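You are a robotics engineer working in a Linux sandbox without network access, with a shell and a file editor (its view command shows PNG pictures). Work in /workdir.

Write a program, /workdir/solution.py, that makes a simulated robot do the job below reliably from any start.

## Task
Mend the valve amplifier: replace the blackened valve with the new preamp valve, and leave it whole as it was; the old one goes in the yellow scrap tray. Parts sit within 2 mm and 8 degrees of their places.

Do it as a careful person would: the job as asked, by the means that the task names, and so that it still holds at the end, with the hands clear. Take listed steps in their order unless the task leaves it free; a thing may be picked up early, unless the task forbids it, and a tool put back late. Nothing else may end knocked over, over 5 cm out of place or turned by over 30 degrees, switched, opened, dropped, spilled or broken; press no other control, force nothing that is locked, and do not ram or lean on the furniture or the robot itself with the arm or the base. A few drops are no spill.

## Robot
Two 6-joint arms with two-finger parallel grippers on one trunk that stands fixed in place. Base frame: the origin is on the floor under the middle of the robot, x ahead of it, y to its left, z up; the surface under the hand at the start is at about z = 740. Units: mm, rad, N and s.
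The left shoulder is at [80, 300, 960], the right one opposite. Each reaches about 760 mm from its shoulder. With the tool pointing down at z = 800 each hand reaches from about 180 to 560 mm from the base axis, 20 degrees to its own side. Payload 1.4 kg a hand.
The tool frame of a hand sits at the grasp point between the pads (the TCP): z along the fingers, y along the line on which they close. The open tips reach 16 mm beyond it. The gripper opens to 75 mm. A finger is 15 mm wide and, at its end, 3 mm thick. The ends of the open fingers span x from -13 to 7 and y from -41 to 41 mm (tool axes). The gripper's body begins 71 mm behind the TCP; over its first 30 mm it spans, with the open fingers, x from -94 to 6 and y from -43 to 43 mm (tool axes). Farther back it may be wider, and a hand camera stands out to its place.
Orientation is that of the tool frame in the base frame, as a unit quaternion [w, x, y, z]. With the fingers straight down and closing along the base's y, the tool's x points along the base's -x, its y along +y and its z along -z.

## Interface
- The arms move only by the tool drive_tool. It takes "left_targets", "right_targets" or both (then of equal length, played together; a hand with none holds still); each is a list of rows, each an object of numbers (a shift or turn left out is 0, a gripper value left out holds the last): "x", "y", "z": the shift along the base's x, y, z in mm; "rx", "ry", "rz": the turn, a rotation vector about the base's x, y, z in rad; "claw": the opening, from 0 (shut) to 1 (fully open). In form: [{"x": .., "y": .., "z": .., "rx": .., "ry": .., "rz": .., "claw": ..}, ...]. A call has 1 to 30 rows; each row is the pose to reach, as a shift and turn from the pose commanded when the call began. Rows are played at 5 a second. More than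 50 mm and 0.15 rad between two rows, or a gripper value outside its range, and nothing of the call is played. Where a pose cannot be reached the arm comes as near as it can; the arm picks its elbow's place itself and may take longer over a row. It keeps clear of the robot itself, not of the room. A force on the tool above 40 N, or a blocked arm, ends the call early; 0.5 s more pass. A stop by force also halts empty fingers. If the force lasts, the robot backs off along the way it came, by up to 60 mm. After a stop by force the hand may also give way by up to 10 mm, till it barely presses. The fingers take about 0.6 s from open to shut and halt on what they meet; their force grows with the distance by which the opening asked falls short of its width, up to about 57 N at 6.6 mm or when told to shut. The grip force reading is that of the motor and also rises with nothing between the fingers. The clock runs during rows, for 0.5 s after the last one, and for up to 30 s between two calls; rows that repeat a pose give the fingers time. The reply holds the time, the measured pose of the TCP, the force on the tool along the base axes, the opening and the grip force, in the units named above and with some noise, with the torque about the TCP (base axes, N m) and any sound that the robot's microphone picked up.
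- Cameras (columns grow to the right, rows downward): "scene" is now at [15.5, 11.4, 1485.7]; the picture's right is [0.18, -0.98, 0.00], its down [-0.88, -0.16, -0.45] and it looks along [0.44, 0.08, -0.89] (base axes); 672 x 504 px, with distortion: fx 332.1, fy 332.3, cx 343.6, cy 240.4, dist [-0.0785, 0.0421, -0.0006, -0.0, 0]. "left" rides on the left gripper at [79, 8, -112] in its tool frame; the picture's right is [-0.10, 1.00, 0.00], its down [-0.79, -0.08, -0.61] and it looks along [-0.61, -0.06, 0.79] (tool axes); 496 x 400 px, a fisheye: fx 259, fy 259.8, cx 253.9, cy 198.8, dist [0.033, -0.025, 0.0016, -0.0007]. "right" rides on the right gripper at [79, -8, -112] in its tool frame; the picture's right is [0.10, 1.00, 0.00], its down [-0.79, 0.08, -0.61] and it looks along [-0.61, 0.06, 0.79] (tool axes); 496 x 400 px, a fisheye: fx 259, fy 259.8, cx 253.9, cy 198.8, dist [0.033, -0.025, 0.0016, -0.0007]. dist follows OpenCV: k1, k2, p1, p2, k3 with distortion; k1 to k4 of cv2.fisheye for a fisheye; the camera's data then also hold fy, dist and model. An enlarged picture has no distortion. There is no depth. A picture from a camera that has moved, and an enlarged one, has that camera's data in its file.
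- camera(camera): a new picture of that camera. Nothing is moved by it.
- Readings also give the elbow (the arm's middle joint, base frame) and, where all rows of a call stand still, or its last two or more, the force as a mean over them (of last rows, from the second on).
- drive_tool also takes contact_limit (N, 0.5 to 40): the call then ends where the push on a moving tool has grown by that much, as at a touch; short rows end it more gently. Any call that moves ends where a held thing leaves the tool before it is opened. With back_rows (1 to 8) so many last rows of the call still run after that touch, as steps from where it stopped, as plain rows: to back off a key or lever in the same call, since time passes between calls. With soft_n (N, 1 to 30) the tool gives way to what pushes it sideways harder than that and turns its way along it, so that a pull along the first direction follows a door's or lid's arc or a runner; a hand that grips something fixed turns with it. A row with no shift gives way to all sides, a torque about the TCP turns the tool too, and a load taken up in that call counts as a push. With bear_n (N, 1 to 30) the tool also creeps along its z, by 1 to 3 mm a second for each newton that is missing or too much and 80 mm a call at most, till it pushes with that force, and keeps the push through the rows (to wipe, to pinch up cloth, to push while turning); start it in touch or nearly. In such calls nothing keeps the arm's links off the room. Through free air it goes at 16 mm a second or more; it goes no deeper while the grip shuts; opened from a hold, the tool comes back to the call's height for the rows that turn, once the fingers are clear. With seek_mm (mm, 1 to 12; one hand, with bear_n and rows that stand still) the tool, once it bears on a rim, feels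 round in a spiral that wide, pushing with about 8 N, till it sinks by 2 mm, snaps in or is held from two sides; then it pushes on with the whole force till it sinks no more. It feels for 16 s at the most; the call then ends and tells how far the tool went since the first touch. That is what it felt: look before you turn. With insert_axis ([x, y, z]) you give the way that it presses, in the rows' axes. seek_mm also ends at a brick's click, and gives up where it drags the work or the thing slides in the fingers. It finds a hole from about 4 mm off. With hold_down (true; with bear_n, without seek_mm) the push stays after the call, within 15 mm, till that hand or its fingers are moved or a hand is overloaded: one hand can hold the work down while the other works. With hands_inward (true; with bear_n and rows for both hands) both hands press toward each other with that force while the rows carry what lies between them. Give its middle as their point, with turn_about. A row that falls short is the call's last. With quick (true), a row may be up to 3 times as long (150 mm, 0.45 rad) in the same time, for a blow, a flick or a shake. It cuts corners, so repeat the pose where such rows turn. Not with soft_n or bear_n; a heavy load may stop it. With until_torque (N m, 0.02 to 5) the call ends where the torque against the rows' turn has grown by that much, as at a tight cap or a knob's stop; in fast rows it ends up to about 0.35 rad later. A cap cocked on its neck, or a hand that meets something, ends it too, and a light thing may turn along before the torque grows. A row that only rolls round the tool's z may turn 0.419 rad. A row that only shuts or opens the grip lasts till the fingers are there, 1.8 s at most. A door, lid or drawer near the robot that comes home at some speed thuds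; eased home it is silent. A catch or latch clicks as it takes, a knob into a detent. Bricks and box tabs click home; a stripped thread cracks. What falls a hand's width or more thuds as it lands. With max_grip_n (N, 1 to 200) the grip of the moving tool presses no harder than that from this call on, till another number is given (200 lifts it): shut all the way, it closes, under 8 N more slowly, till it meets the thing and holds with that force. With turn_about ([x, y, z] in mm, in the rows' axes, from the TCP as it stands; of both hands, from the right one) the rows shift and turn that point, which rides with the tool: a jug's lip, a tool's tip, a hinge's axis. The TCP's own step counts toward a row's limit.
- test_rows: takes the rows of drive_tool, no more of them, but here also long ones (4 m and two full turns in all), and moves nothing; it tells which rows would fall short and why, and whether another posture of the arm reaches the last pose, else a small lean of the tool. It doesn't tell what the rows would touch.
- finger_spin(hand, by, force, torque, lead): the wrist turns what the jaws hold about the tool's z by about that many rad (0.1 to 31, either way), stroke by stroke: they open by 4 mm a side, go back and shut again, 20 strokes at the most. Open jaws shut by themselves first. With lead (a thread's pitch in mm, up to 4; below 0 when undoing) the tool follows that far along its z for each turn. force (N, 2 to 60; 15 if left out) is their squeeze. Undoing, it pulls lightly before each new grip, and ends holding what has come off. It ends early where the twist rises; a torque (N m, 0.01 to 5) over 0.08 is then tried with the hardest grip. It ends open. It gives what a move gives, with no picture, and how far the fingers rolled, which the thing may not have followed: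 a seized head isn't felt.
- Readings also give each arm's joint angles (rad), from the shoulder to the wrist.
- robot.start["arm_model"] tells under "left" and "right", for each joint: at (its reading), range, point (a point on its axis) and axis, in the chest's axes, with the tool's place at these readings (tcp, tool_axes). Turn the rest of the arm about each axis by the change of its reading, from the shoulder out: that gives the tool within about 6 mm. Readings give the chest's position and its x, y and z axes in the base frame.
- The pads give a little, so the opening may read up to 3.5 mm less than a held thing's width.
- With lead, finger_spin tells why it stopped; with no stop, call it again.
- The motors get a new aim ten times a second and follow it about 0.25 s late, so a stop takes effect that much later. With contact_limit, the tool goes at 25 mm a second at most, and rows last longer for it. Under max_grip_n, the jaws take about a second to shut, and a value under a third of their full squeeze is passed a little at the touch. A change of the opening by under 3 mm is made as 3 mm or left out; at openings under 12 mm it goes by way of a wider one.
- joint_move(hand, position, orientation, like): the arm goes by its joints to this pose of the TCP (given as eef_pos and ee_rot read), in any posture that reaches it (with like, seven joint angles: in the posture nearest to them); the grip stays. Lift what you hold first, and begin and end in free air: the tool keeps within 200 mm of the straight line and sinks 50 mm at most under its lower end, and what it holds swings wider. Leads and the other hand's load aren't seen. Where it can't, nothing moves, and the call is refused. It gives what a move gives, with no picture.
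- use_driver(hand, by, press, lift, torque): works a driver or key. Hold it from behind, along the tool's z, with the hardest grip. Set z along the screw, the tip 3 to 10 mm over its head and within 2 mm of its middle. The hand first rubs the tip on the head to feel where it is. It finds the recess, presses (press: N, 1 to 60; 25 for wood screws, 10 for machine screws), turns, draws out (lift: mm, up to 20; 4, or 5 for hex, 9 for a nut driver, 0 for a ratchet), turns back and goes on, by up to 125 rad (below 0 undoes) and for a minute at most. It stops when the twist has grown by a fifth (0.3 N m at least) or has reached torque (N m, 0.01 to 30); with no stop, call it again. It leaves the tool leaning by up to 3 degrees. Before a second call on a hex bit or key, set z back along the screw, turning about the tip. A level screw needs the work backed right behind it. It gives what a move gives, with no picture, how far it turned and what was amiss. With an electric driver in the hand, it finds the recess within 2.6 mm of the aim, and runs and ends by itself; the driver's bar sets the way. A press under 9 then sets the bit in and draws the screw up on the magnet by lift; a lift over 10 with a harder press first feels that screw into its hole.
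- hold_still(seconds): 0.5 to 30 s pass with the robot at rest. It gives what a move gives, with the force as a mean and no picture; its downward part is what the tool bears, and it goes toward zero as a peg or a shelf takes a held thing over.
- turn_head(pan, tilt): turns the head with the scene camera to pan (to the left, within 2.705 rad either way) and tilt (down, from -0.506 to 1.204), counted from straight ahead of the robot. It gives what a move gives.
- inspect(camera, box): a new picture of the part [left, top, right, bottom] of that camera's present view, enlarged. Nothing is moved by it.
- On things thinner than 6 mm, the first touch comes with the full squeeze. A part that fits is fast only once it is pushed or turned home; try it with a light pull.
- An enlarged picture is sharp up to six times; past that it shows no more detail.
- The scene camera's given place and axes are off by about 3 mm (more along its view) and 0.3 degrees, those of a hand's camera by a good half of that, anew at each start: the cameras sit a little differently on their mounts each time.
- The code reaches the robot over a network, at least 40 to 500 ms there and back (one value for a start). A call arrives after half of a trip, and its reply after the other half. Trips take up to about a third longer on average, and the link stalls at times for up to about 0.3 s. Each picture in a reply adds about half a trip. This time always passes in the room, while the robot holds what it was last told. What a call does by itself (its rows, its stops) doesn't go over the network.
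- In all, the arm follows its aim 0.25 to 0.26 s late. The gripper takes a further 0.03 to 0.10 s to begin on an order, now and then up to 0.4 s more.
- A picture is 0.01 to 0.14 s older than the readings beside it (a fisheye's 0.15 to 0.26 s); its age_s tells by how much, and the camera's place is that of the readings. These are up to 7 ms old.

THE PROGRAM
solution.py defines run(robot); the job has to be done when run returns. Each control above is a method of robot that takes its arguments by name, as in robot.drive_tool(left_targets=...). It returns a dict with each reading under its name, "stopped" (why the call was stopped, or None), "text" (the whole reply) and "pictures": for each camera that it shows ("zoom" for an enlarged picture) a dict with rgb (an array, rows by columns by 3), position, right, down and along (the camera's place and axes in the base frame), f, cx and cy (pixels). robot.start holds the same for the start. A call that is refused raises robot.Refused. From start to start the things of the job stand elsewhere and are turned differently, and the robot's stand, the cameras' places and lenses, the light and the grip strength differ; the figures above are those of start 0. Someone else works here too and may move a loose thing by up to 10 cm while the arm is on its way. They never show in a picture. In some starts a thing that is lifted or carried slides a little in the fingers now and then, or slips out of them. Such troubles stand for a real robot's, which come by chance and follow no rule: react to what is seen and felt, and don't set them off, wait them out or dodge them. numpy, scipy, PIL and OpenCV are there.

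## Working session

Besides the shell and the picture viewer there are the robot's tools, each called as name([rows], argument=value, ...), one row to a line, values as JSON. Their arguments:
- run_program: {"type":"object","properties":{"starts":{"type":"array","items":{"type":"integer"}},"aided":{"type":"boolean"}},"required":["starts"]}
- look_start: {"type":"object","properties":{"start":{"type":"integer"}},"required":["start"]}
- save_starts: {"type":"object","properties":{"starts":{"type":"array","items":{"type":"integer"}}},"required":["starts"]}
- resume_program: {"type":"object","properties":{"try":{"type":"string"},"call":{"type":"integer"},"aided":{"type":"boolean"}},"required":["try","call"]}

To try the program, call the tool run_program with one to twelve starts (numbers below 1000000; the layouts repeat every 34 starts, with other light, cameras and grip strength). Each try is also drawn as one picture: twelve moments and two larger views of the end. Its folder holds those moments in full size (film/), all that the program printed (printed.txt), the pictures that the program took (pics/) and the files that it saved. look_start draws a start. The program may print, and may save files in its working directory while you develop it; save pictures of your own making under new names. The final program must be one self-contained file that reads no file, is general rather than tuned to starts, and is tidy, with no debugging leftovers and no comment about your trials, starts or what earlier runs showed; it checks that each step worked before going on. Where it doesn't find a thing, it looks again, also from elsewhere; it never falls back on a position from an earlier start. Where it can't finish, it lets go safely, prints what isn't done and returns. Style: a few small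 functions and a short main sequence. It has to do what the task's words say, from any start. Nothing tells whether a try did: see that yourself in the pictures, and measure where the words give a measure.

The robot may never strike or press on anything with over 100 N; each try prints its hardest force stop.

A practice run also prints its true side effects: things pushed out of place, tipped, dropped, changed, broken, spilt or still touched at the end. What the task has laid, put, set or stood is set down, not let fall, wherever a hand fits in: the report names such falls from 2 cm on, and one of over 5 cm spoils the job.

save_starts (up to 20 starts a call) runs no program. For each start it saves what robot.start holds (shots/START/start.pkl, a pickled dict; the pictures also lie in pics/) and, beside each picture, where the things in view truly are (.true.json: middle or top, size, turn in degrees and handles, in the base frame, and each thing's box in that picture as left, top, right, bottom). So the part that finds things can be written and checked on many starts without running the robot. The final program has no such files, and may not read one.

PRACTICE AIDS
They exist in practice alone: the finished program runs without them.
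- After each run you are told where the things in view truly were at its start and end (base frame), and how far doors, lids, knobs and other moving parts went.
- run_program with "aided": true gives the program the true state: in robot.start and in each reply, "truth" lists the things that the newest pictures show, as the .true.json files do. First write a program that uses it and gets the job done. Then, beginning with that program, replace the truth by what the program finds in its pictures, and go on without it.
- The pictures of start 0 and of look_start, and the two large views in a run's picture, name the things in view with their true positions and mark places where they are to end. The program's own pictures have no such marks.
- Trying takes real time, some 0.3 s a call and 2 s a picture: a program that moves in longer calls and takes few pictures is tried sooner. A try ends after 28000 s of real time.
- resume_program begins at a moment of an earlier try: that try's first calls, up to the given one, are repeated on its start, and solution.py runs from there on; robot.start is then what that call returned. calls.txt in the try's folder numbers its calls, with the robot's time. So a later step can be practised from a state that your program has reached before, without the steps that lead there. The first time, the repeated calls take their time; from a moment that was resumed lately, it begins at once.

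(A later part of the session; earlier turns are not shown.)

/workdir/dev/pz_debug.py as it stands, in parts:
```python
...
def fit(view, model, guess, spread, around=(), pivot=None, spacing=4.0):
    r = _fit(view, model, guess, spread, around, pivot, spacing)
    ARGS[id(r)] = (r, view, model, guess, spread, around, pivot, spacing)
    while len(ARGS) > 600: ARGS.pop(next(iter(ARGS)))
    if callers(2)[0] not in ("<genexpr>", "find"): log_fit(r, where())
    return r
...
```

```bash
cd /workdir && cat dev/p4_arm.py dev/pz_debug.py; cat lg.sh sm.sh resume.sh
```

```text
# ---------------------------------------------------------------- the arms

class Trouble(Exception):
    """Something did not work."""


class Arm:
    """One arm. Its readings are off by some mm and degrees; `error` is that offset, as last seen by its camera."""
    MOST_DOUBT = np.array([7, 7, 7, 3, 3, 3.0])
    CLEARANCE = 950

    def __init__(self, robot, side, places):
        self.robot, self.side, self.places = robot, side, places
        self.sign = 1 if side == "left" else -1
        self.error, self.doubt = np.zeros(6), self.MOST_DOUBT
        self.gain = View(robot.start["pictures"][side]).gain
        self.part = self.held = self.wide = None
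        self.snapped = self.dropped = False
        self.note(robot.start)

    def note(self, reply):
        turn = Rotation.from_quat(np.roll(reply[self.side + "_ee_rot"], -1)).as_rotvec()
        self.read = pose(reply[self.side + "_eef_pos"], turn)
        self.push, self.width = reply[self.side + "_force"][2], reply[self.side + "_grip_width"]
        self.snapped |= "snap" in reply["text"]

    @property
    def tool(self):
        return moved(self.read, self.error)

    @property
    def load(self):
        """Pose of the held part."""
        return self.tool @ self.held

    def outward(self, T):
        """Level way from the arm's base to a pose."""
        return (T[:3, 3] - (60, 300 * self.sign, 0)) * (1, 1, 0)

    def within_reach(self, target):
        """The tool pose, leaned outward if it is too far out for a steeper hand."""
        out = self.outward(target)
        needed = (np.linalg.norm(out) - 465 + 0.28 * (target[2, 3] - 767)) / 4.5 * DEG
        more = max(0, needed - np.arcsin(target[:3, 2] @ unit(out)))
        return moved(target, np.r_[0, 0, 0, more * np.cross(unit(out), Z)])

    def drive(self, step, count=1, rest=1, opening=None, **options):
        """Shift and turn the commanded pose by this step in so many rows, then stand still for some more."""
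        shares = np.minimum(np.arange(1, count + rest + 1) / count, 1)
        rows = [dict(zip(("x", "y", "z", "rx", "ry", "rz"), map(float, share * step))) for share in shares]
        if opening is not None:
            rows = [dict(row, claw=min(1.0, opening / 75)) for row in rows]
        reply = self.robot.drive_tool(**{self.side + "_targets": rows}, **options)
        self.note(reply)
        if self.part:
            self.places[self.part] = self.load
            if self.width < 0.6 * self.part.width:
                name, self.part, self.dropped = self.part.name, None, True
                raise Trouble(f"the {name} slipped out of the {self.side} hand")
        if reply["stopped"]:
            raise Trouble(f"the {self.side} arm was stopped: {reply['stopped']}")

    def move(self, target, pace=25, opening=None):
        """Straight to the target, by about `pace` mm a row."""
        step = gap(self.read, moved(self.within_reach(target), -self.error))
        length, angle = np.linalg.norm(step[:3]), np.linalg.norm(step[3:])
        self.doubt = np.minimum(self.doubt + (length / 500 + angle / 2) * self.MOST_DOUBT, self.MOST_DOUBT)
        self.drive(step, int(np.clip(np.ceil(max(length / pace, angle / 0.09)), 1, 28)), opening=opening)

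    def settle(self, target, within, pace=10):
        """Move, then work off what friction and sag leave of the way."""
        for tries in range(7):
            miss = gap(self.tool, self.within_reach(target))
            length = np.linalg.norm(miss[:3])
            if length < within and np.linalg.norm(miss[3:]) < within * DEG:
                break
            if tries > 1 and length > 12 or tries and self.push > 20:
                raise Trouble(f"the {self.side} hand does not get where it should")
            self.move(target, pace)

    def raised(self, tool):
        """The tool pose, raised to where the hand and its load clear everything on the table."""
        if not self.part:
            return shift(z=max(0, self.CLEARANCE - tool[2, 3])) @ tool
        body = placed(self.part.model, tool @ self.held)[0]
        return shift(z=max(0, self.part.clearance - body.frame[2, 3] + np.abs(body.frame[2, :3]) @ body.half)) @ tool

    def rise(self):
        if apart(self.tool, self.raised(self.tool)) > 6:
            self.move(self.raised(self.tool), 12)

    def travel(self, target, opening=None):
        """Up, across, and down to the target."""
        self.rise()
        self.move(self.raised(target), opening=opening)
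        if apart(target, self.raised(target)) > 1:
            self.settle(self.raised(target), 8)
            self.move(target, 15)

    def park(self):
        """Out of the head camera's way."""
        target = shift(270, 420 * self.sign) @ grip(self.CLEARANCE, 0, 22)
        if apart(self.tool, target) > 25:
            self.travel(target)

    def set_opening(self, opening, **options):
        self.drive(np.zeros(6), 3, opening=opening, **options)

    def look(self, at=None, size=0):
        """A picture of the hand camera, placed by the known error; enlarged about a point if one is given."""
        if at is None:
            view = self.wide = View(self.robot.camera(camera=self.side)["pictures"][self.side], self.gain)
        else:
            view = enlarged(self.robot, self.side, self.wide, at, size)
        view.shift_by(self.tool @ inv(self.read))
        return view

    def hand(self):
        return placed(gripper(self.width), self.tool)

    def anchor(self, view, model, known):
        """Learn the error from a thing whose true pose is known."""
        around = self.hand() + (placed(self.part.model, self.load) if self.part else [])
        for spread in (self.doubt, 1.5 * self.MOST_DOUBT, 2.2 * self.MOST_DOUBT):
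            found = fit(view, model, known, spread, around, self.tool[:3, 3])
            if found.count >= 70 and found.share >= 0.48:
                break
        else:
            return False
        view.shift_by(known @ inv(found.pose))
        self.error = gap(self.read, known @ inv(found.pose) @ self.tool)
        self.doubt = 0.3 * self.MOST_DOUBT
        return True


def enlarged(robot, camera, wide, at, size):
    """A new, enlarged picture of the region of this size (mm) about a point; `wide` is the camera's whole view."""
    half = min(0.5, 0.5 * size * wide.f[0] / np.linalg.norm(at - wide.eye) / wide.size[0]) * wide.size
    middle = np.clip(wide.project(at), half, wide.size - half)
    reply = robot.inspect(camera=camera, box=[int(v) for v in (*(middle - half), *(middle + half))])
    return View(reply["pictures"]["zoom"], wide.gain)


# ---- development logging
import pickle, sys, time, copy, base64, zlib
np.set_printoptions(precision=1, suppress=True, linewidth=200)
STD = ("t:", "left_", "right_", "chest", "head pan", "left joints allow", "right joints allow")
NCALL = [0]; LAST = {}
def s6(g): return np.r_[g[:3], g[3:] / DEG]
def p6(T): return np.r_[T[:3, 3], Rotation.from_matrix(T[:3, :3]).as_rotvec() / DEG]
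def callers(depth):
    f = sys._getframe(depth); names = []
    while f and f.f_code.co_name not in ("run", "complete"):
        names.append(f.f_code.co_name); f = f.f_back
    return names
def where():
    return "<".join([n for n in callers(3) if n not in ("<genexpr>", "<lambda>", "drive2", "_survey")][:5])
_drive = Arm.drive
def drive(self, step, count=1, rest=1, opening=None, **o):
    before = self.read
    try: _drive(self, step, count, rest, opening, **o)
    finally:
        r = LAST["reply"]
        extra = [l for l in r["text"].split("\n") if not l.startswith(STD + ("stops so far",))]
        print(f"#{NCALL[0]} {r['t']} {self.side[0]} {where()} tool", self.tool[:3, 3], "cmd", s6(step), "short", s6(step - gap(before, self.read)), "F", np.array(r[self.side + "_force"]), "w", self.width, r[self.side + "_grip_force"], *extra, *(["STOPPED", r["stopped"]] if r["stopped"] else []))
Arm.drive = drive
_fit, _best, _find = fit, best, find
NF = [0]; ARGS = {}
def log_fit(r, w):
    if id(r) not in ARGS: return
    _, view, model, guess, spread, around, pivot, spacing = ARGS[id(r)]
    NF[0] += 1
    print(f"   fit{NF[0]} {w} pose", p6(r.pose), "d", s6(gap(guess, r.pose)), f"share {r.share:.2f} n {r.count}")
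    if not hasattr(view, "tag"):
        view.tag = NF[0]
        cv2.imwrite(f"view{view.tag}.png", np.clip(view.rgb[..., ::-1] * 0.75, 0, 255).astype(np.uint8))
    d = {k: v for k, v in view.__dict__.items() if k not in ("rgb",)}
    with open("fits.pkl", "ab") as f:
        pickle.dump((NF[0], w, d, [tuple(s) for s in model], guess, spread, pivot, [tuple(s) for s in around], spacing, tuple(r)), f)
def fit(view, model, guess, spread, around=(), pivot=None, spacing=4.0):
    r = _fit(view, model, guess, spread, around, pivot, spacing)
    ARGS[id(r)] = (r, view, model, guess, spread, around, pivot, spacing)
    while len(ARGS) > 600: ARGS.pop(next(iter(ARGS)))
    if callers(2)[0] not in ("<genexpr>", "find"): log_fit(r, where())
    return r
def best(fits):
    r = _best(fits); c = callers(2)
    if c[0] != "find" or c[2] != "<genexpr>": log_fit(r, "best<" + where())
    return r
def find(*a, **k): return _find(*a, **k)
class Counting:
    def __init__(s, robot): s.r = robot; s.start = robot.start; s.Refused = robot.Refused
    def __getattr__(s, k):
        f = getattr(s.r, k)
        def g(**kw):
            NCALL[0] += 1
            r = LAST["reply"] = f(**kw)
            if "truth" in r and r.get("pictures"):
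                now = {t['name']: f"{t['name'].replace('valve','').split()[0]} {[int(v) for v in t['centre']]} {t['yaw']+90:.0f} {t['tilt']}" for t in r["truth"] if "centre" in t}
                new = [v for n, v in now.items() if SEEN.get(n) != v]; SEEN.update(now)
                if new: print("      truth", "; ".join(new))
            if k != "drive_tool" and "heard" in r["text"]: print("      HEARD", [l for l in r["text"].split("\n") if "heard" in l])
            return r
        return g
SEEN = {}
def dump(bench):
    def enc(v):
        if isinstance(v, Part): return ("Part", v.name)
        if isinstance(v, View): return ("View", dict(v.__dict__, rgb=cv2.imencode(".jpg", np.clip(v.rgb * .75, 0, 255).astype(np.uint8))[1] if v is bench.before else None))
        if isinstance(v, set): return {enc(x) for x in v}
        if isinstance(v, dict): return {enc(k): enc(x) for k, x in v.items()}
        return v
    return base64.b64encode(zlib.compress(pickle.dumps([enc({k: v for k, v in o.__dict__.items() if k not in ("robot", "left", "right")}) for o in (bench, bench.left, bench.right)]))).decode()
def undump(robot, text):
    def dec(v):
        if isinstance(v, tuple) and len(v) == 2 and isinstance(v[0], str):
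            if v[0] == "Part": return next(p for p in globals().values() if isinstance(p, Part) and p.name == v[1])
            if v[0] == "View":
                w = View.__new__(View); w.__dict__.update(v[1]); w.__dict__.pop("tag", None)
                if w.rgb is not None: w.rgb = cv2.imdecode(w.rgb, 1).astype(np.float32) / .75
                return w
        if isinstance(v, set): return {dec(x) for x in v}
        if isinstance(v, dict): return {dec(k): dec(x) for k, x in v.items()}
        return v
    objs = [Bench.__new__(Bench), Arm.__new__(Arm), Arm.__new__(Arm)]
    for o, d in zip(objs, pickle.loads(zlib.decompress(base64.b64decode(text)))):
        o.__dict__.update(dec(d)); o.robot = robot
    objs[0].left, objs[0].right = objs[1:]
    objs[1].places = objs[2].places = objs[0].places
    return objs[0]
RESUME = None; STEP = [-1]
_complete, _survey = complete, survey
def complete(bench, *a):
    STEP[0] += 1
    print("=====", f"step{STEP[0]}", "after call", NCALL[0], f"cpu {time.process_time():.0f}")
    return _complete(bench, *a)
def survey(bench):
    print(f"--- survey step{STEP[0]} after call {NCALL[0]}")
    with open("states.txt", "a") as o: o.write(f"{STEP[0]} {NCALL[0]} {dump(bench)}\n")
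    _survey(bench)
_run = run
def run(robot):
    global JOB, Bench
    robot = Counting(robot)
    if RESUME:
        STEP[0], NCALL[0] = RESUME[0] - 1, RESUME[1]
        bench = undump(robot, RESUME[2]); Bench = lambda robot: bench
        JOB = JOB[RESUME[0]:]
        if "EXPERIMENT" in globals(): return EXPERIMENT(bench)
    _run(robot)
    print("t", LAST["reply"].get("t"), f"cpu {time.process_time():.0f}")
    print(' ' * 3000)
#!/bin/bash
# lg.sh run from-step to-step : compact log
f=/workdir/runs/$(ls /workdir/runs | grep "^$1" | head -n 1)/printed.txt
awk -v a="===== step$2" -v b="===== step$3" 'index($0,a)==1{p=1} (length(b)>10 && index($0,b)==1){p=0} p' $f | sed -E 's/ stops so far.*//; s/^(#[0-9]+) [0-9.]+ /\1 /; s/\[ +/[/g; s/ +/ /g; s/(cmd \[[^ ]+ [^ ]+ [^ ]+) [^]]*\]/\1]/; s/(short \[[^ ]+ [^ ]+ [^ ]+) [^]]*\]/\1]/; s/ pose / /; s/ tool / /'
#!/bin/bash
# sm.sh run-number: one line a try
for d in /workdir/runs/$1_*; do echo "$(basename $d): $(grep -E "Setback|Not done|=====|mended|Traceback|Could not|^t " $d/printed.txt | sed -E 's/===== step([0-9]) after call ([0-9]+).*/[\1@\2]/; s/Setback: the //; s/stopped: stopped in row [0-9]+ \([a-z ]+\): //; s/; the commanded.*//; s/\(the readings.*//' | tr '\n' ' ')"; done
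#!/bin/bash
# resume.sh run-prefix call [extra parts]
cd /workdir; read n c s <<< "$(grep -E "^[0-9] $2 " runs/$(ls runs | grep "^$1" | head -n 1)/states.txt | tail -n 1)"
echo "RESUME = ($n, $c, '$s')" > dev/t_tmp.py; shift; shift; ./build.sh pz_debug.py t_tmp.py $@; echo step $n call $c
```

```bash
cd /workdir && ./lg.sh 022_start9 1 2 | cut -c1-230; ls runs | tail -n 14
```

```text
===== step1 after call 50 cpu 10
--- survey step1 after call 50
 fit14 survey<survey [425.3 -19.9 796.2 0. 0. -0. ] d [-0. -0. 0. 0. 0. 0.] share 0.80 n 385
#54 l move<travel<fetch [426. 49.7 951.6] cmd [153. -368.8 -2.6] short [-0.7 0.4 -1.6] F [-4.8 3.6 -2.4] w 57.8 0.1
#55 l move<travel<fetch [422.4 52.4 892.6] cmd [-0.7 0.4 -59.4] short [2.9 -2.3 -0.4] F [0.1 -0.6 1.4] w 57.8 0.1
 fit15 anchor<see<fetch [427.3 -16.8 794.7 0.3 0.4 0.3] d [2. 3. -1.5 0.3 0.4 0.3] share 0.80 n 350
#57 l move<settle<fetch [424.7 51.2 890.2] cmd [5.2 0.2 -1.5] short [0.6 -1.1 2.] F [-4.1 2.1 -1.5] w 57.8 0.1
#58 l move<settle<fetch [426.4 50. 860.3] cmd [0.6 -1.1 -33.] short [-1.1 0.1 -3.1] F [-0.4 0.1 1.4] w 57.8 0.0
 fit16 anchor<see<fetch [425. -19.6 796.1 -0. 0.2 0.1] d [-0.3 0.2 -0.1 -0. 0.2 0.1] share 0.79 n 340
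#60 l move<settle<fetch [425.3 50.5 855.9] cmd [-1.2 0.3 -3.3] short [-0. -0.4 1.3] F [-4.7 3.3 -0.4] w 57.8 0.0
#61 l move<settle<fetch [425.7 49.6 832.5] cmd [-0. -0.4 -23.7] short [-0.4 0.5 -0.3] F [0.7 0.2 1.7] w 57.8 0.0
#62 l set_opening<fetch [425.6 50.9 831.2] cmd [0. 0. 0.] short [0.1 -1.3 1.3] F [-4.3 2.7 1.2] w 40.5 26.7 heard: pop
#63 l move<fetch [426. 50.8 835.1] cmd [0. 0. 8.] short [-0.4 0.1 4.1] F [-0.1 0.3 -2.3] w 40.5 26.8
#64 l move<fetch [425.5 50.5 846.6] cmd [-0.4 0.1 12.1] short [0.1 0.4 0.6] F [0.5 0.6 -3.2] w 40.5 26.5
#65 l move<fetch [427.4 50.6 861.5] cmd [0.1 0.4 14.6] short [-1.8 0.3 -0.3] F [0. -0.2 -2.9] w 40.5 27.1
#66 l move<rise<carry<put_aside [427.8 49.7 917.9] cmd [0. 0. 56.4] short [-0.4 0.9 -0.] F [0. 0.2 -2.2] w 40.5 26.7
 truth shield [429, 48, 921] 0 0
 fit17 anchor<see_load<carry<put_aside [422.5 -19.6 797.3 0. -0.1 -0.3] d [-2.7 0.3 1.1 0. -0.1 -0.3] share 0.79 n 273
 fit18 see_load<carry<put_aside [428.9 47.5 882.2 -0.3 -0.1 0.3] d [-1.1 -1.1 0.4 0. 0.1 -0. ] share 0.61 n 150
 fit19 best<see_load<carry<put_aside [428.9 47.5 882.2 -0.2 -0. 0.4] d [4.8 -2.7 0.9 -1.3 -9.9 0. ] share 0.61 n 150
#68 l move<travel<carry<put_aside [342. 272. 920.2] cmd [-87.7 220. 0.5] short [0.6 -2.5 -2.9] F [3.3 0.1 0.3] w 40.5 26.3
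 truth shield [346, 283, 924] -70 2
 fit20 anchor<see_load<carry<put_aside [414.9 -36.2 807.7 -2. 0.4 -1.8] d [-10.4 -16.4 11.5 -2. 0.4 -1.8] share 0.68 n 58
 fit21 anchor<see_load<carry<put_aside [414.2 -38.4 799.3 1.6 0.5 -3.1] d [-11.1 -18.5 3.1 1.6 0.5 -3.1] share 0.77 n 66
 fit22 anchor<see_load<carry<put_aside [414.1 -38. 800.2 1.7 1.2 -3.2] d [-11.2 -18.1 4. 1.7 1.2 -3.2] share 0.79 n 67
 fit23 see_load<carry<put_aside [340.6 271.6 885.7 -0.2 0.4 -69. ] d [1.1 -1.2 0.1 -0.2 -0. 0. ] share 0.80 n 110
 fit24 best<see_load<carry<put_aside [340.6 271.3 885.7 -0.3 0.3 -68.9] d [-3.2 5.1 1. 9.1 3.2 -0. ] share 0.82 n 113
#70 l move<settle<carry<put_aside [338.6 269.1 840.8] cmd [-0.5 -1.4 -81.5] short [2.9 1.5 -2.1] F [0.9 0.7 1.4] w 40.5 26.4
#71 l move<settle<carry<put_aside [340.2 270.5 837.4] cmd [2.9 1.5 -2.1] short [1.3 0.1 1.3] F [-2.7 -0.8 -0.1] w 40.5 26.2
 truth shield [344, 281, 842] -71 2
 fit25 anchor<see_load<carry<put_aside [429.3 -35.8 811.2 -5.6 -2.3 3.5] d [4. -16. 14.9 -5.6 -2.3 3.5] share 0.44 n 69
 fit26 anchor<see_load<carry<put_aside [429.4 -35.9 811.3 -6.2 -3. 3.7] d [4.1 -16.1 15.1 -6.2 -3. 3.7] share 0.50 n 76
 fit27 see_load<carry<put_aside [355.4 290.1 825.2 3.4 6.9 -73.9] d [0.2 -0.2 -0. -0.1 0.1 0. ] share 0.85 n 113
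 fit28 best<see_load<carry<put_aside [355.6 289.5 825. 3.3 6.5 -73.7] d [-3.4 10.8 0.6 19. 4.3 -0.4] share 0.91 n 120
#73 l move<settle<carry<put_aside [343.2 271. 793.6] cmd [-17. -16.1 -66.7] short [-2. -0.4 -0.8] F [-0.1 0.5 2. ] w 40.5 26.1
#74 l lower<set_down<put_aside [343.2 269.3 790.8] cmd [-0.8 -0.2 -3.] short [-0.8 1.5 -0.2] F [-0.4 -0.2 7.5] w 40.5 26.2
#75 l lower<set_down<put_aside [344.1 268.3 789. ] cmd [-0.8 0.5 -3.] short [-1.7 1.5 -1.2] F [0.4 0.9 13.7] w 40.1 28.3
Setback: the shield can bears on something above the table.
#76 l move<rise<carry<put_aside [341.6 268.7 913.1] cmd [0. 0. 128.7] short [2.5 -0.4 4.6] F [0. 0. -1.4] w 40.1 27.5
 truth shield [327, 263, 896] -68 2
 fit29 anchor<see_load<carry<put_aside [422.9 -18.2 794. 0.6 0.1 -0.3] d [-2.4 1.7 -2.2 0.6 0.1 -0.3] share 0.59 n 55
 fit30 anchor<see_load<carry<put_aside [422.3 -20.1 784.7 5.1 1.4 -1.8] d [-3. -0.2 -11.6 5.1 1.4 -1.8] share 0.72 n 65
 fit31 anchor<see_load<carry<put_aside [420.7 -18.6 786.1 5.2 2.1 -2.5] d [-4.5 1.3 -10.2 5.2 2.1 -2.5] share 0.72 n 66
 fit32 see_load<carry<put_aside [339.9 270.5 879.8 3.4 4.3 -69.9] d [-1. 2.7 1.3 5.7 1.7 0. ] share 0.90 n 104
 fit33 best<see_load<carry<put_aside [339.7 271. 879.9 3.5 4.5 -69.6] d [0.8 -9.5 0.8 -13.9 -2.8 0.1] share 0.92 n 104
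#78 l move<travel<carry<put_aside [341.8 274.8 917.3] cmd [-0.4 2.5 2.9] short [-0.6 -3.6 -1.3] F [3.1 0.3 -0.4] w 40.1 28.4
 truth shield [327, 269, 900] -68 4
 fit34 anchor<see_load<carry<put_aside [423.4 -21. 797.5 -0.1 -0.1 -0.4] d [-1.8 -1.2 1.3 -0.1 -0.1 -0.4] share 0.55 n 54
 fit35 anchor<see_load<carry<put_aside [423.5 -21.5 796.2 0.5 0. -0.5] d [-1.7 -1.6 0. 0.5 0. -0.5] share 0.54 n 54
 fit36 anchor<see_load<carry<put_aside [423.3 -21.8 794.8 1.3 0.4 -0.9] d [-2. -1.9 -1.4 1.3 0.4 -0.9] share 0.55 n 54
 fit37 see_load<carry<put_aside [340.9 274.3 883.7 0.9 0.7 -69.4] d [0. 0.1 -0.2 0.1 -0.1 -0. ] share 0.91 n 109
 fit38 best<see_load<carry<put_aside [341. 274. 883.7 0.8 0.6 -69.3] d [-3.9 7.8 1.2 14.8 5. 0. ] share 0.91 n 109
#80 l move<settle<carry<put_aside [338.9 271.3 839.3] cmd [-0.6 -3.6 -79.5] short [2.3 -0.1 -1.5] F [0.8 -0.7 1.6] w 40.1 28.1
#81 l move<settle<carry<put_aside [342.1 270.8 837.3] cmd [2.3 -0.1 -1.5] short [-0.9 0.4 0.5] F [-1.5 0.1 1.4] w 40.1 28.2
 truth shield [327, 266, 821] -68 5
 fit39 anchor<see_load<carry<put_aside [426.8 -23.6 799.8 -0.3 0.8 -0. ] d [1.5 -3.8 3.5 -0.3 0.8 -0. ] share 0.52 n 76
 fit40 see_load<carry<put_aside [339.8 273.1 800.4 0.6 -0.8 -70.1] d [0.1 -0.3 -0.1 -0.1 -0. 0. ] share 0.85 n 96
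 fit41 best<see_load<carry<put_aside [339.9 272.6 800.3 0.5 -0.9 -70.1] d [-3.7 7.5 12.9 14.8 4.8 0.2] share 0.85 n 97
#83 l move<settle<carry<put_aside [340.5 271.7 791.1] cmd [1. -2.9 -42.1] short [0.5 -0.2 0.8] F [-1.9 1.1 1.5] w 40.1 28.6
#84 l lower<set_down<put_aside [341.4 271.6 788.7] cmd [0.2 -0.1 -3.] short [-0.7 0. -0.6] F [-0.7 1.4 1.5] w 40.1 28.2
#85 l lower<set_down<put_aside [341.8 270.7 787.2] cmd [-0.1 -0. -3.] short [-0.5 0.9 -1.5] F [-0.7 1.6 7.3] w 40.1 27.5
#86 l lower<set_down<put_aside [342.1 268.8 785.4] cmd [-0.3 0.3 -3.] short [-0.6 2.2 -1.2] F [-0.3 2.5 12.2] w 40.1 27.6
Setback: the shield can bears on something above the table.
#87 l move<rise<carry<put_aside [343.1 268.9 912.5] cmd [0. 0. 131.2] short [-1. -0.1 4.1] F [-0.6 -0.4 -2.3] w 40.1 27.3
 truth shield [330, 260, 899] -69 2
 fit42 anchor<see_load<carry<put_aside [422.5 -16.4 790.5 1.3 -0.2 -0.4] d [-2.8 3.5 -5.7 1.3 -0.2 -0.4] share 0.50 n 53
 fit43 anchor<see_load<carry<put_aside [421.6 -15.6 790.3 1.8 0.1 -0.7] d [-3.6 4.2 -5.9 1.8 0.1 -0.6] share 0.51 n 52
 fit44 anchor<see_load<carry<put_aside [421.7 -15.3 790.2 2.1 0.4 -0.9] d [-3.5 4.6 -6. 2.1 0.4 -0.9] share 0.62 n 52
 fit45 see_load<carry<put_aside [342.5 268.2 879.3 3.7 3.1 -69.8] d [-0.2 0.9 0.4 4.9 1. 0.1] share 0.78 n 97
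 fit46 best<see_load<carry<put_aside [342.7 268. 879.2 3.8 3.1 -69.6] d [1. -9.5 13.7 -9. -2. -0.1] share 0.87 n 101
#89 l move<travel<carry<put_aside [341.6 276. 916.3] cmd [-2.4 4.5 3.3] short [-0.9 -2.6 -0.5] F [1.3 0.3 0.5] w 40.1 27.5
 truth shield [328, 267, 903] -69 3
 fit47 anchor<see_load<carry<put_aside [423.2 -20.2 795. 0.4 -0.3 -0.6] d [-2.1 -0.3 -1.2 0.4 -0.3 -0.6] share 0.56 n 54
 fit48 anchor<see_load<carry<put_aside [419.8 -14.3 803.7 -1.8 -0.1 -0.4] d [-5.5 5.6 7.5 -1.8 -0.1 -0.4] share 0.76 n 63
 fit49 anchor<see_load<carry<put_aside [419.1 -13.4 805.2 -2.4 -0.1 -0.5] d [-6.2 6.5 9. -2.4 -0.1 -0.5] share 0.76 n 63
 fit50 see_load<carry<put_aside [340.7 274.9 883.6 0.9 0.8 -69.4] d [-0.5 1.6 0.4 0.2 0. -0. ] share 0.89 n 109
 fit51 best<see_load<carry<put_aside [340.5 275.3 883.6 0.9 0.9 -69.1] d [0.3 -7. 2.8 -8.9 -2. -0. ] share 0.84 n 105
#91 l move<settle<carry<put_aside [337.7 271.7 837.9] cmd [-0.5 -4.1 -79.4] short [3.4 0.2 -1.] F [-0.4 0.5 1.4] w 40.1 27.3
#92 l move<settle<carry<put_aside [340.1 272. 836. ] cmd [3.4 0.2 -1.] short [1. -0.1 0.9] F [-3.3 -1. 0.7] w 40.1 27.3
 truth shield [327, 264, 822] -69 4
 fit52 anchor<see_load<carry<put_aside [426.9 -23.5 796.5 0.5 0.2 0.2] d [1.7 -3.6 0.3 0.5 0.2 0.2] share 0.62 n 70
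 fit53 see_load<carry<put_aside [339.1 272.6 799.4 -0.9 -0.2 -70.3] d [0.7 -1.6 -0.6 -0.2 -0.1 0. ] share 0.65 n 84
 fit54 best<see_load<carry<put_aside [339.7 270.9 799.2 -1. -0.4 -70.1] d [-1.6 1.4 1.8 10. 3.1 -0. ] share 0.75 n 85
#94 l move<settle<carry<put_aside [342.3 272.1 793.2] cmd [1.1 -2.9 -41.2] short [-1.8 1.3 -1.7] F [0. 0. 1.7] w 40.1 27.4
#95 l move<settle<carry<put_aside [341.2 271.9 791.8] cmd [-1.8 1.3 -1.7] short [-0.7 1.5 -0.3] F [0.4 0.2 1.4] w 40.1 27.2
#96 l lower<set_down<put_aside [340.7 272.5 789.2] cmd [-0.3 0.6 -3.] short [0.2 -0. -0.4] F [-0.1 0. 1.2] w 40.1 27.2
#97 l lower<set_down<put_aside [340.4 272.5 785.9] cmd [-0.1 0.4 -3.] short [0.2 0.4 0.3] F [-0.2 0.9 2.3] w 40.1 27.7
#98 l lower<set_down<put_aside [339.2 272.7 783.5] cmd [0. 0.4 -3.] short [1.2 0.2 -0.6] F [-3.6 -0.2 7.6] w 40.1 27.6
#99 l lower<set_down<put_aside [339.9 271.8 781.8] cmd [0.5 0.3 -3.] short [-0.2 1.2 -1.3] F [-2.6 0.8 10.3] w 40.1 26.9
#100 l lower<set_down<put_aside [339.8 270.8 780.7] cmd [0.2 0.6 -3.] short [0.3 1.6 -1.9] F [-5.2 5.1 22.4] w 40.1 27.3
#101 l ease_off<let_go<set_down<put_aside [342.2 274.2 784.4] cmd [0. 0. 9.] short [-2.4 -3.4 5.3] F [0.3 0.9 -1.7] w 40.1 27.0
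#102 l set_opening<let_go<set_down<put_aside [341.1 274.2 784.4] cmd [0. 0. 0.] short [1.1 0. 0.] F [3.2 0.7 -2.4] w 58.1 0.0
#103 l move<let_go<set_down<put_aside [341.9 274.2 844.4] cmd [0. 0. 60.] short [-0.8 0. 0.] F [0.5 -0.7 -2.3] w 58.1 0.1
--- survey step1 after call 103
#104 l move<rise<travel<park<survey [343.1 274.8 948.6] cmd [0. 0. 105.6] short [-1.2 -0.6 1.4] F [-0.5 -0.6 -1.9] w 58.1 0.0
#105 l move<travel<park<survey<survey [268.9 420.7 951. ] cmd [-73.1 145.2 1.4] short [1.1 -0.7 -1.] F [-1. -1. -0.6] w 58.1 0.1
 truth shield [330, 263, 773] -69 0
 fit55 best<find<find<survey<survey [425. -18.8 798.7 0. 0. 0.1] d [0. 6.2 -3.3 0. 0. -5.9] share 0.79 n 380
 fit56 survey<survey [425.4 -19.7 796.3 0. 0. -0. ] d [0.3 -0.9 -2.4 0. 0. -0.1] share 0.82 n 390
 fit57 best<look_for<locate [328.5 263. 734.5 0. 0. -70. ] d [1.5 2. 0.2 0. 0. 0. ] share 0.98 n 84
021_start46
021_start47
022_start12
022_start17
022_start2
022_start3
022_start39
022_start48
022_start49
022_start50
022_start51
022_start6
022_start8
022_start9
```

```bash
cd /workdir && cat dev/env.py dev/show.py dev/py_drop.py; ./lg.sh 022_start48 2 3 | cut -c1-200 | head -n 50
```

```text
for f in ('p1_geom','p2_vis','p3_models','tools','bundle'): exec(open(f'/workdir/dev/{f}.py').read())
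def fits(run):
    out={}
    with open(f'/workdir/runs/{run}/fits.pkl','rb') as f:
        while True:
            try: n,w,d,model,guess,spread,pivot,around,spacing,r=pickle.load(f)
            except EOFError: return out
            v=View.__new__(View);v.__dict__.update(d)
            v.rgb=cv2.imread(f'/workdir/runs/{run}/view{v.tag}.png')[...,::-1].astype(np.float32)/.75
            out[n]=dict(where=w,view=v,model=[Solid(*s) for s in model],guess=guess,spread=spread,pivot=pivot,around=[] if isinstance(around,str) else [Solid(*s) for s in around],spacing=spacing,fit=Fit(*r))
exec(open('/workdir/dev/env.py').read())
# show.py run cols w n...
run=[d for d in os.listdir('/workdir/runs') if d.startswith(sys.argv[1])][0];F=fits(run);ns=[int(a) for a in sys.argv[4:]]
crop=int(os.environ.get('CROP',0)) or None
sheet([draw(F[n]['view'],F[n]['model'],F[n]['fit'].pose,2,F[n]['around'],F[n]['spacing'],crop) for n in ns],int(sys.argv[2]),int(sys.argv[3]),labels=ns)
# ---- practice only: let a part fall on its way, to rehearse the recovery
DROP_CHOICES = [("shield can", 1), ("shield can", 2), ("blackened valve", 1), ("new valve", 1), ("new valve", 1)]
DROP = {}
_drive2 = Arm.drive
def drive2(self, step, count=1, rest=1, opening=None, **o):
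    if not DROP:
        rng = np.random.default_rng(int(self.robot.start["pictures"]["scene"]["rgb"][::7, ::7].astype(int).sum()) + DROP_SEED)
        name, nth = DROP_CHOICES[rng.integers(len(DROP_CHOICES))]
        span = {"shield can": 330, "blackened valve": 600, "new valve": 300, "cage": 430}[name]
        DROP.update(name=name, nth=nth, at=rng.uniform(40, span), way=0, was=False, done=False)
        print("DROP PLAN", DROP)
    mine = bool(self.part and self.part.name == DROP["name"])
    if mine and not DROP["was"]: DROP["nth"] -= 1; DROP["way"] = 0
    DROP["was"] = mine
    length = np.linalg.norm(step[:3])
    if mine and DROP["nth"] == 0 and not DROP["done"]:
        if DROP["way"] + length > DROP["at"]:
            DROP["done"] = True
            share = (DROP["at"] - DROP["way"]) / length
            _drive2(self, step * share, max(1, int(np.ceil(count * share))), 1)
            print("DROPPING", DROP["name"], "at", self.load[:3, 3])
            rows = [dict(claw=min(1, (self.width + 14) / 75))] * 4
            r = self.robot.drive_tool(**{self.side + "_targets": rows}); print([l for l in r["text"].split("\n") if "heard" in l])
            rows = [dict(claw=0.0, z=0.0)] * 3
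            self.robot.drive_tool(**{self.side + "_targets": rows})
            return _drive2(self, step * 0, 1, 1)
        DROP["way"] += length
    return _drive2(self, step, count, rest, opening, **o)
Arm.drive = drive2
DROP_SEED = 0
===== step2 after call 97 cpu 15
--- survey step2 after call 97
 fit30 survey<survey [428.4 33.1 798.2 0. 0. 0. ] d [-0. -0. 0. 0. 0. -0.] share 0.85 n 432
 fit31 best<find<find<find_tray<is_in_tray [491.5 -261.6 737.4 0. 0. -1.6] d [12.9 5.3 1.1 0. 0. 28.4] share 0.98 n 118
#101 r move<travel<fetch [411.9 13.9 953.6] cmd [140.9 431.7 -2.6] short [-3.5 -0.9 -3.6] F [-3.6 -3.9 -0.3] w 44.1 0.1
#102 r move<travel<fetch [405.3 10.7 935.5] cmd [-3.5 -0.9 -15.4] short [3.1 2.3 2.7] F [-0.6 -2.2 0.1] w 44.1 0.1
 fit32 anchor<see<fetch [432.7 36.3 812.5 -0.6 -3.8 1.8] d [4.4 3.3 14.2 -0.6 -3.8 1.7] share 0.83 n 300
#104 r move<rise<travel<fetch [410.6 9.1 947.1] cmd [0. 0. 27.4] short [-2.3 -2.2 2.9] F [0.8 -0.1 -2.2] w 44.1 0.1
#105 r move<travel<fetch [425.7 101.6 951.1] cmd [17.7 94. 2.9] short [2.6 1.5 -1.1] F [0.1 0.2 2. ] w 44.1 0.0
#106 r move<travel<fetch [427.5 102.5 904.7] cmd [2.6 1.5 -47.8] short [0.8 0.6 -1.4] F [-0.3 -1. 1.2] w 44.1 0.0
 fit33 anchor<see<fetch [426. 36.9 798.6 1.5 1.4 -0.2] d [-2.4 3.8 0.3 1.5 1.4 -0.3] share 0.41 n 98
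 fit34 anchor<see<fetch [425.9 36.8 798.6 1.5 1.5 -0.2] d [-2.4 3.8 0.4 1.5 1.5 -0.2] share 0.42 n 100
 fit35 anchor<see<fetch [425.1 36.3 799.3 1.5 1.9 0.2] d [-3.3 3.2 1. 1.5 1.9 0.1] share 0.40 n 99
Setback: the right hand's camera does not make out the amplifier.
--- survey step2 after call 107
#108 r move<rise<travel<park<survey [430. 104. 945.8] cmd [0. 0. 45.3] short [-2.5 -1.5 4.2] F [0.9 0. -2.7] w 44.1 0.2
#109 r move<travel<park<survey<survey [270.6 -422.9 952.4] cmd [-160. -524. 4.2] short [-0.6 2.9 -2.4] F [-1.8 1.4 -1.3] w 44.1 0.1
 fit36 best<find<find<survey<survey [427.1 34.6 800. 0. 0. -0. ] d [-2.9 -25.4 -2. 0. 0. 18. ] share 0.82 n 369
 fit37 survey<survey [427.9 33.4 797.8 0. 0. 0. ] d [0.8 -1.2 -2.2 0. 0. 0.1] share 0.87 n 433
 fit38 best<find<find<find_tray<is_in_tray [490.8 -261.3 736.5 0. 0. -1.8] d [7.8 10.2 0.7 0. 0. 28.2] share 0.98 n 118
#113 r move<travel<fetch [408.4 16.8 951. ] cmd [137.3 436.4 -2.4] short [-0.5 -3.3 -1.] F [-2.9 -3.6 -1.9] w 44.1 0.1
#114 r move<travel<fetch [406.9 11.3 938.1] cmd [-0.5 -3.3 -13.2] short [1. 2.2 -0.3] F [0.8 0.6 1.5] w 44.1 0.2
 fit39 anchor<see<fetch [428.9 32. 799. 0. -0. -0.4] d [1. -1.4 1.2 0. -0. -0.4] share 0.79 n 278
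#116 r move<rise<travel<fetch [407.3 14.3 947.4] cmd [0. 0. 13.1] short [-1.2 -1.7 2.6] F [0.1 -0.4 -2.1] w 44.1 0.1
#117 r move<travel<fetch [425.8 101.6 950.6] cmd [20.5 89.2 2.6] short [2. 1.9 -0.6] F [-2.5 -3.7 -0.8] w 44.1 0.1
#118 r move<travel<fetch [429.2 105.2 913.3] cmd [2. 1.9 -40.8] short [-1.4 -1.7 -3.5] F [-0.3 0.2 1.9] w 44.1 0.1
 fit40 anchor<see<fetch [420.6 36. 801.7 0.6 -0.1 -1.8] d [-7.3 2.5 3.9 0.6 -0.1 -1.9] share 0.64 n 118
#120 r move<settle<fetch [427.5 104.2 906.1] cmd [-6.6 -0.6 1.1] short [0.3 -0.8 3.7] F [1.4 0.8 -1.5] w 44.1 0.0
#121 r move<settle<fetch [427.8 103.8 910.3] cmd [0.3 -0.8 3.7] short [0. -0.4 -0.5] F [1. 0.6 -2.2] w 44.1 0.1
#122 r move<settle<fetch [426.7 101.9 877.5] cmd [0. -0.4 -35.5] short [1.1 1.5 -2.7] F [-0.9 0.5 1.3] w 44.1 0.1
 fit41 anchor<see<fetch [427.6 33.5 797.9 -0. 0.3 0.4] d [-0.3 0.1 0.1 -0. 0.3 0.3] share 0.68 n 157
#124 r move<settle<fetch [428.8 102.1 875.1] cmd [0.8 1.6 -2.5] short [-1. 1.3 -0.3] F [-3.7 -3.2 0.8] w 44.1 0.0
#125 r move<settle<fetch [428. 103.2 843.4] cmd [-1. 1.3 -32.3] short [-0.2 0.2 -0.6] F [0.3 0.7 1.7] w 44.1 0.0
#126 r set_opening<fetch [428.1 104.2 843.3] cmd [0. 0. 0.] short [-0.1 -1. 0.1] F [0.1 1.8 2.8] w 28.1 28.1
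#127 r move<fetch [428.8 104.8 846.4] cmd [0. 0. 8.] short [-0.7 -0.6 4.9] F [0.5 2.1 -2.3] w 28.1 27.8 heard: pop
#128 r move<fetch [426.6 104.1 859. ] cmd [-0.7 -0.6 12.9] short [1.5 0.1 0.3] F [0.3 0.7 -2.2] w 28.1 28.1
#129 r move<fetch [428.9 104.2 874.6] cmd [1.5 0.1 14.3] short [-0.8 0. -1.3] F [1.1 1.4 -2.5] w 28.1 27.6
 fit42 best<find<find<find_tray<scrap [490.8 -261.3 736.5 0. 0. -1.8] d [7.8 10.2 0.7 0. 0. 28.2] share 0.98 n 118
#130 r move<rise<scrap [429.4 104.3 959.1] cmd [0. 0. 85.9] short [-0.5 -0.1 1.4] F [1. 0.3 -2.2] w 28.1 28.2
#131 r move<scrap [492.1 -262.1 951.2] cmd [61.4 -365.6 -12.6] short [-1.3 0.8 -4.7] F [-4.6 0.5 -1.5] w 28.1 27.5
#132 r move<scrap [487.8 -259.7 855.7] cmd [-1.3 0.8 -94.7] short [3. -1.6 0.8] F [-0.5 0.4 1.7] w 28.1 28.0
 truth blackened [466, -260, 855] -7 40
 fit43 anchor<see<scrap [421. 22.7 768.7 -3.1 -0.6 2.1] d [-6.9 -10.8 -29.1 -3.1 -0.6 2.1] share 0.82 n 118
 fit44 see<scrap [490.9 -264.9 741.3 0.6 1.9 -0.4] d [0. -3.6 4.8 0.6 1.8 1.4] share 0.75 n 129
#134 r move<settle<scrap [490.5 -264.8 804.5] cmd [5.6 -9.5 -65.2] short [0.4 -0.1 -1.2] F [0.7 0.5 0.9] w 28.1 27.7
#135 r set_opening<scrap [490.5 -264.7 803.9] cmd [0. 0. 0.] short [0. -0.1 0.6] F [-1.9 -0.4 1.2] w 28.5 8.2
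#136 r move<scrap [491.8 -265.5 795.1] cmd [0.4 -0.2 -10.6] short [-0.9 0.6 -1.8] F [-0.3 0.8 1.2] w 28.5 8.0
#137 r move<scrap [499.7 -263.1 784.6] cmd [6.9 2. -9.8] short [-1. -0.4 0.7] F [-4. -0.1 3.3] w 28.5 9.1
#138 r move<scrap [507. -262.8 777. ] cmd [5.9 0.8 -8.3] short [-1.4 0.5 -0.7] F [-4.6 -0.3 1.3] w 28.5 8.0
#139 r move<scrap [507.4 -261.4 767.4] cmd [2.6 1.2 -8.7] short [2.2 -0.2 0.9] F [-4.8 -0.6 1.8] w 28.1 6.5
```

```bash
cd /workdir && cat > dev/t20.py <<'E'
import re,glob,collections,numpy as np,sys
rows=collections.defaultdict(list)
for d in sorted(sum((glob.glob(f'/workdir/runs/{r}_*') for r in sys.argv[1:]),[])):
    step=-1;prev=None;k=0;idx=collections.Counter()
    L=open(d+'/printed.txt').read().split('\n')
    for i,l in enumerate(L):
        m=re.match(r'===== step(\d)',l)
        if m: step=int(m[1]);idx=collections.Counter()
        m=re.match(r'\s+fit(\d+) (anchor\S*) pose \[.*?\] d \[(.*?)\] share (\S+) n (\d+)',l)
        if m:
            k=k+1 if prev==i-1 else 0; prev=i
            if k==0: idx[m[2]]+=1
            dd=np.array(m[3].split(),float)
            rows[(step,m[2],min(idx[m[2]],3))].append((k,float(m[4]),int(m[5]),np.linalg.norm(dd[:3]),np.linalg.norm(dd[3:]),d.split('/')[-1],int(m[1])))
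for key in sorted(rows):
    r=rows[key];f=[x for x in r if x[0]==0]
    n=np.array([x[2] for x in f]);s=np.array([x[1] for x in f])
    print(key,len(f),'n',np.percentile(n,[0,10,50,100]).astype(int),'share',np.percentile(s,[0,10,50]).round(2),'rot',np.percentile([x[4] for x in f],[50,90,100]).round(1),'retry',[(x[0],x[1],x[2],round(x[3]),round(x[4]),x[5][1:].replace('start',''),x[6]) for x in r if x[0]>0 and x[1]>=.48 and x[2]>=70])
E
python3 dev/t20.py 021 022
```

```text
(0, 'anchor<see<fetch', 1) 24 n [171 177 193 226] share [0.65 0.68 0.74] rot [3.1 4.8 6.4] retry []
(0, 'anchor<see<fetch', 2) 24 n [105 106 116 133] share [0.67 0.69 0.71] rot [1.  1.6 1.8] retry []
(0, 'anchor<see<fetch', 3) 26 n [ 32 129 139 154] share [0.19 0.72 0.78] rot [0.4 0.6 7.6] retry []
(1, 'anchor<see<fetch', 1) 24 n [320 332 348 377] share [0.72 0.76 0.82] rot [1.2 2.3 2.6] retry []
(1, 'anchor<see<fetch', 2) 24 n [306 311 341 372] share [0.64 0.7  0.79] rot [0.4 0.6 0.9] retry []
(1, 'anchor<see_load<carry<put_aside', 1) 24 n [271 273 283 294] share [0.73 0.77 0.81] rot [0.5 0.7 0.9] retry []
(1, 'anchor<see_load<carry<put_aside', 2) 24 n [ 55  61 149 276] share [0.64 0.65 0.72] rot [1.5 3.7 4.6] retry []
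(1, 'anchor<see_load<carry<put_aside', 3) 30 n [ 47  53  98 269] share [0.27 0.48 0.62] rot [0.7 3.8 7. ] retry [(1, 0.5, 76, 22, 8, '22_9', 26)]
(2, 'anchor<see<fetch', 1) 24 n [ 88 237 268 305] share [0.2  0.65 0.73] rot [2.8 4.4 6.8] retry [(1, 0.8, 273, 36, 7, '21_19', 43)]
(2, 'anchor<see<fetch', 2) 24 n [ 98 106 123 141] share [0.41 0.53 0.64] rot [1.1 1.8 2.1] retry []
(2, 'anchor<see<fetch', 3) 26 n [118 153 163 278] share [0.6  0.64 0.68] rot [0.5 1.  2. ] retry []
(2, 'anchor<see<scrap', 1) 24 n [ 54  76 113 160] share [0.75 0.76 0.84] rot [2.6 4.5 5.6] retry []
(3, 'anchor<see<fetch', 1) 24 n [ 47 133 178 204] share [0.2  0.59 0.7 ] rot [1.4 3.5 4.3] retry [(1, 0.74, 208, 26, 6, '22_9', 77)]
(3, 'anchor<see<fetch', 2) 24 n [ 68 126 141 172] share [0.45 0.48 0.62] rot [0.8 1.2 2. ] retry [(1, 0.48, 144, 1, 1, '22_8', 52)]
(3, 'anchor<see_load<carry<put_in_place', 1) 24 n [ 79 162 175 249] share [0.67 0.69 0.74] rot [0.8 1.1 2. ] retry []
(3, 'anchor<see_load<carry<put_in_place', 2) 24 n [274 277 288 322] share [0.75 0.79 0.84] rot [1.6 2.5 3.4] retry []
(3, 'anchor<see_load<carry<put_in_place', 3) 10 n [168 168 255 296] share [0.65 0.7  0.79] rot [0.3 0.5 0.5] retry []
(3, 'anchor<see_load<seat<put_in_place', 1) 24 n [256 267 290 314] share [0.64 0.66 0.8 ] rot [0.3 0.6 0.7] retry []
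(3, 'anchor<see_load<seat<put_in_place', 2) 2 n [284 286 295 307] share [0.73 0.74 0.8 ] rot [0.2 0.2 0.2] retry []
(3, 'anchor<see_load<seat<put_in_place', 3) 48 n [ 93 176 266 310] share [0.27 0.58 0.79] rot [0.2 0.5 1.2] retry []
(4, 'anchor<see<fetch', 1) 23 n [ 90 110 179 315] share [0.32 0.5  0.66] rot [1.1 3.1 4.1] retry []
(4, 'anchor<see<fetch', 2) 23 n [ 59  73 189 250] share [0.4  0.42 0.58] rot [0.5 1.3 2.9] retry [(2, 0.49, 109, 5, 1, '22_17', 67)]
(4, 'anchor<see<fetch', 3) 5 n [ 54  54 152 207] share [0.41 0.46 0.56] rot [0.3 0.5 0.5] retry [(2, 0.64, 103, 1, 1, '22_8', 79)]
(4, 'anchor<see_load<carry<put_in_place', 1) 23 n [ 53  60  68 255] share [0.46 0.64 0.75] rot [0.4 1.3 2.6] retry [(1, 0.71, 72, 2, 1, '22_8', 82)]
(4, 'anchor<see_load<carry<put_in_place', 2) 23 n [159 265 280 322] share [0.37 0.77 0.83] rot [1.  3.1 6.1] retry [(1, 0.82, 292, 28, 6, '22_51', 83)]
(4, 'anchor<see_load<seat<put_in_place', 1) 23 n [268 280 295 318] share [0.74 0.78 0.82] rot [0.3 0.5 1.6] retry []
(4, 'anchor<see_load<seat<put_in_place', 2) 3 n [142 162 244 268] share [0.53 0.57 0.73] rot [0.4 0.5 0.5] retry []
(5, 'anchor<see<fetch', 1) 23 n [ 0 12 27 38] share [0.   0.01 0.12] rot [1.1 2.8 3.7] retry []
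(5, 'anchor<see<fetch', 2) 23 n [24 25 29 48] share [0.54 0.57 0.81] rot [1.7 2.8 4.7] retry []
(5, 'anchor<see<fetch', 3) 1 n [75 75 75 75] share [0.84 0.84 0.84] rot [1.7 1.7 1.7] retry []
```

```bash
cd /workdir && python3 dev/show.py 022_start48 2 900 33 40
```

```text
(no output)
```

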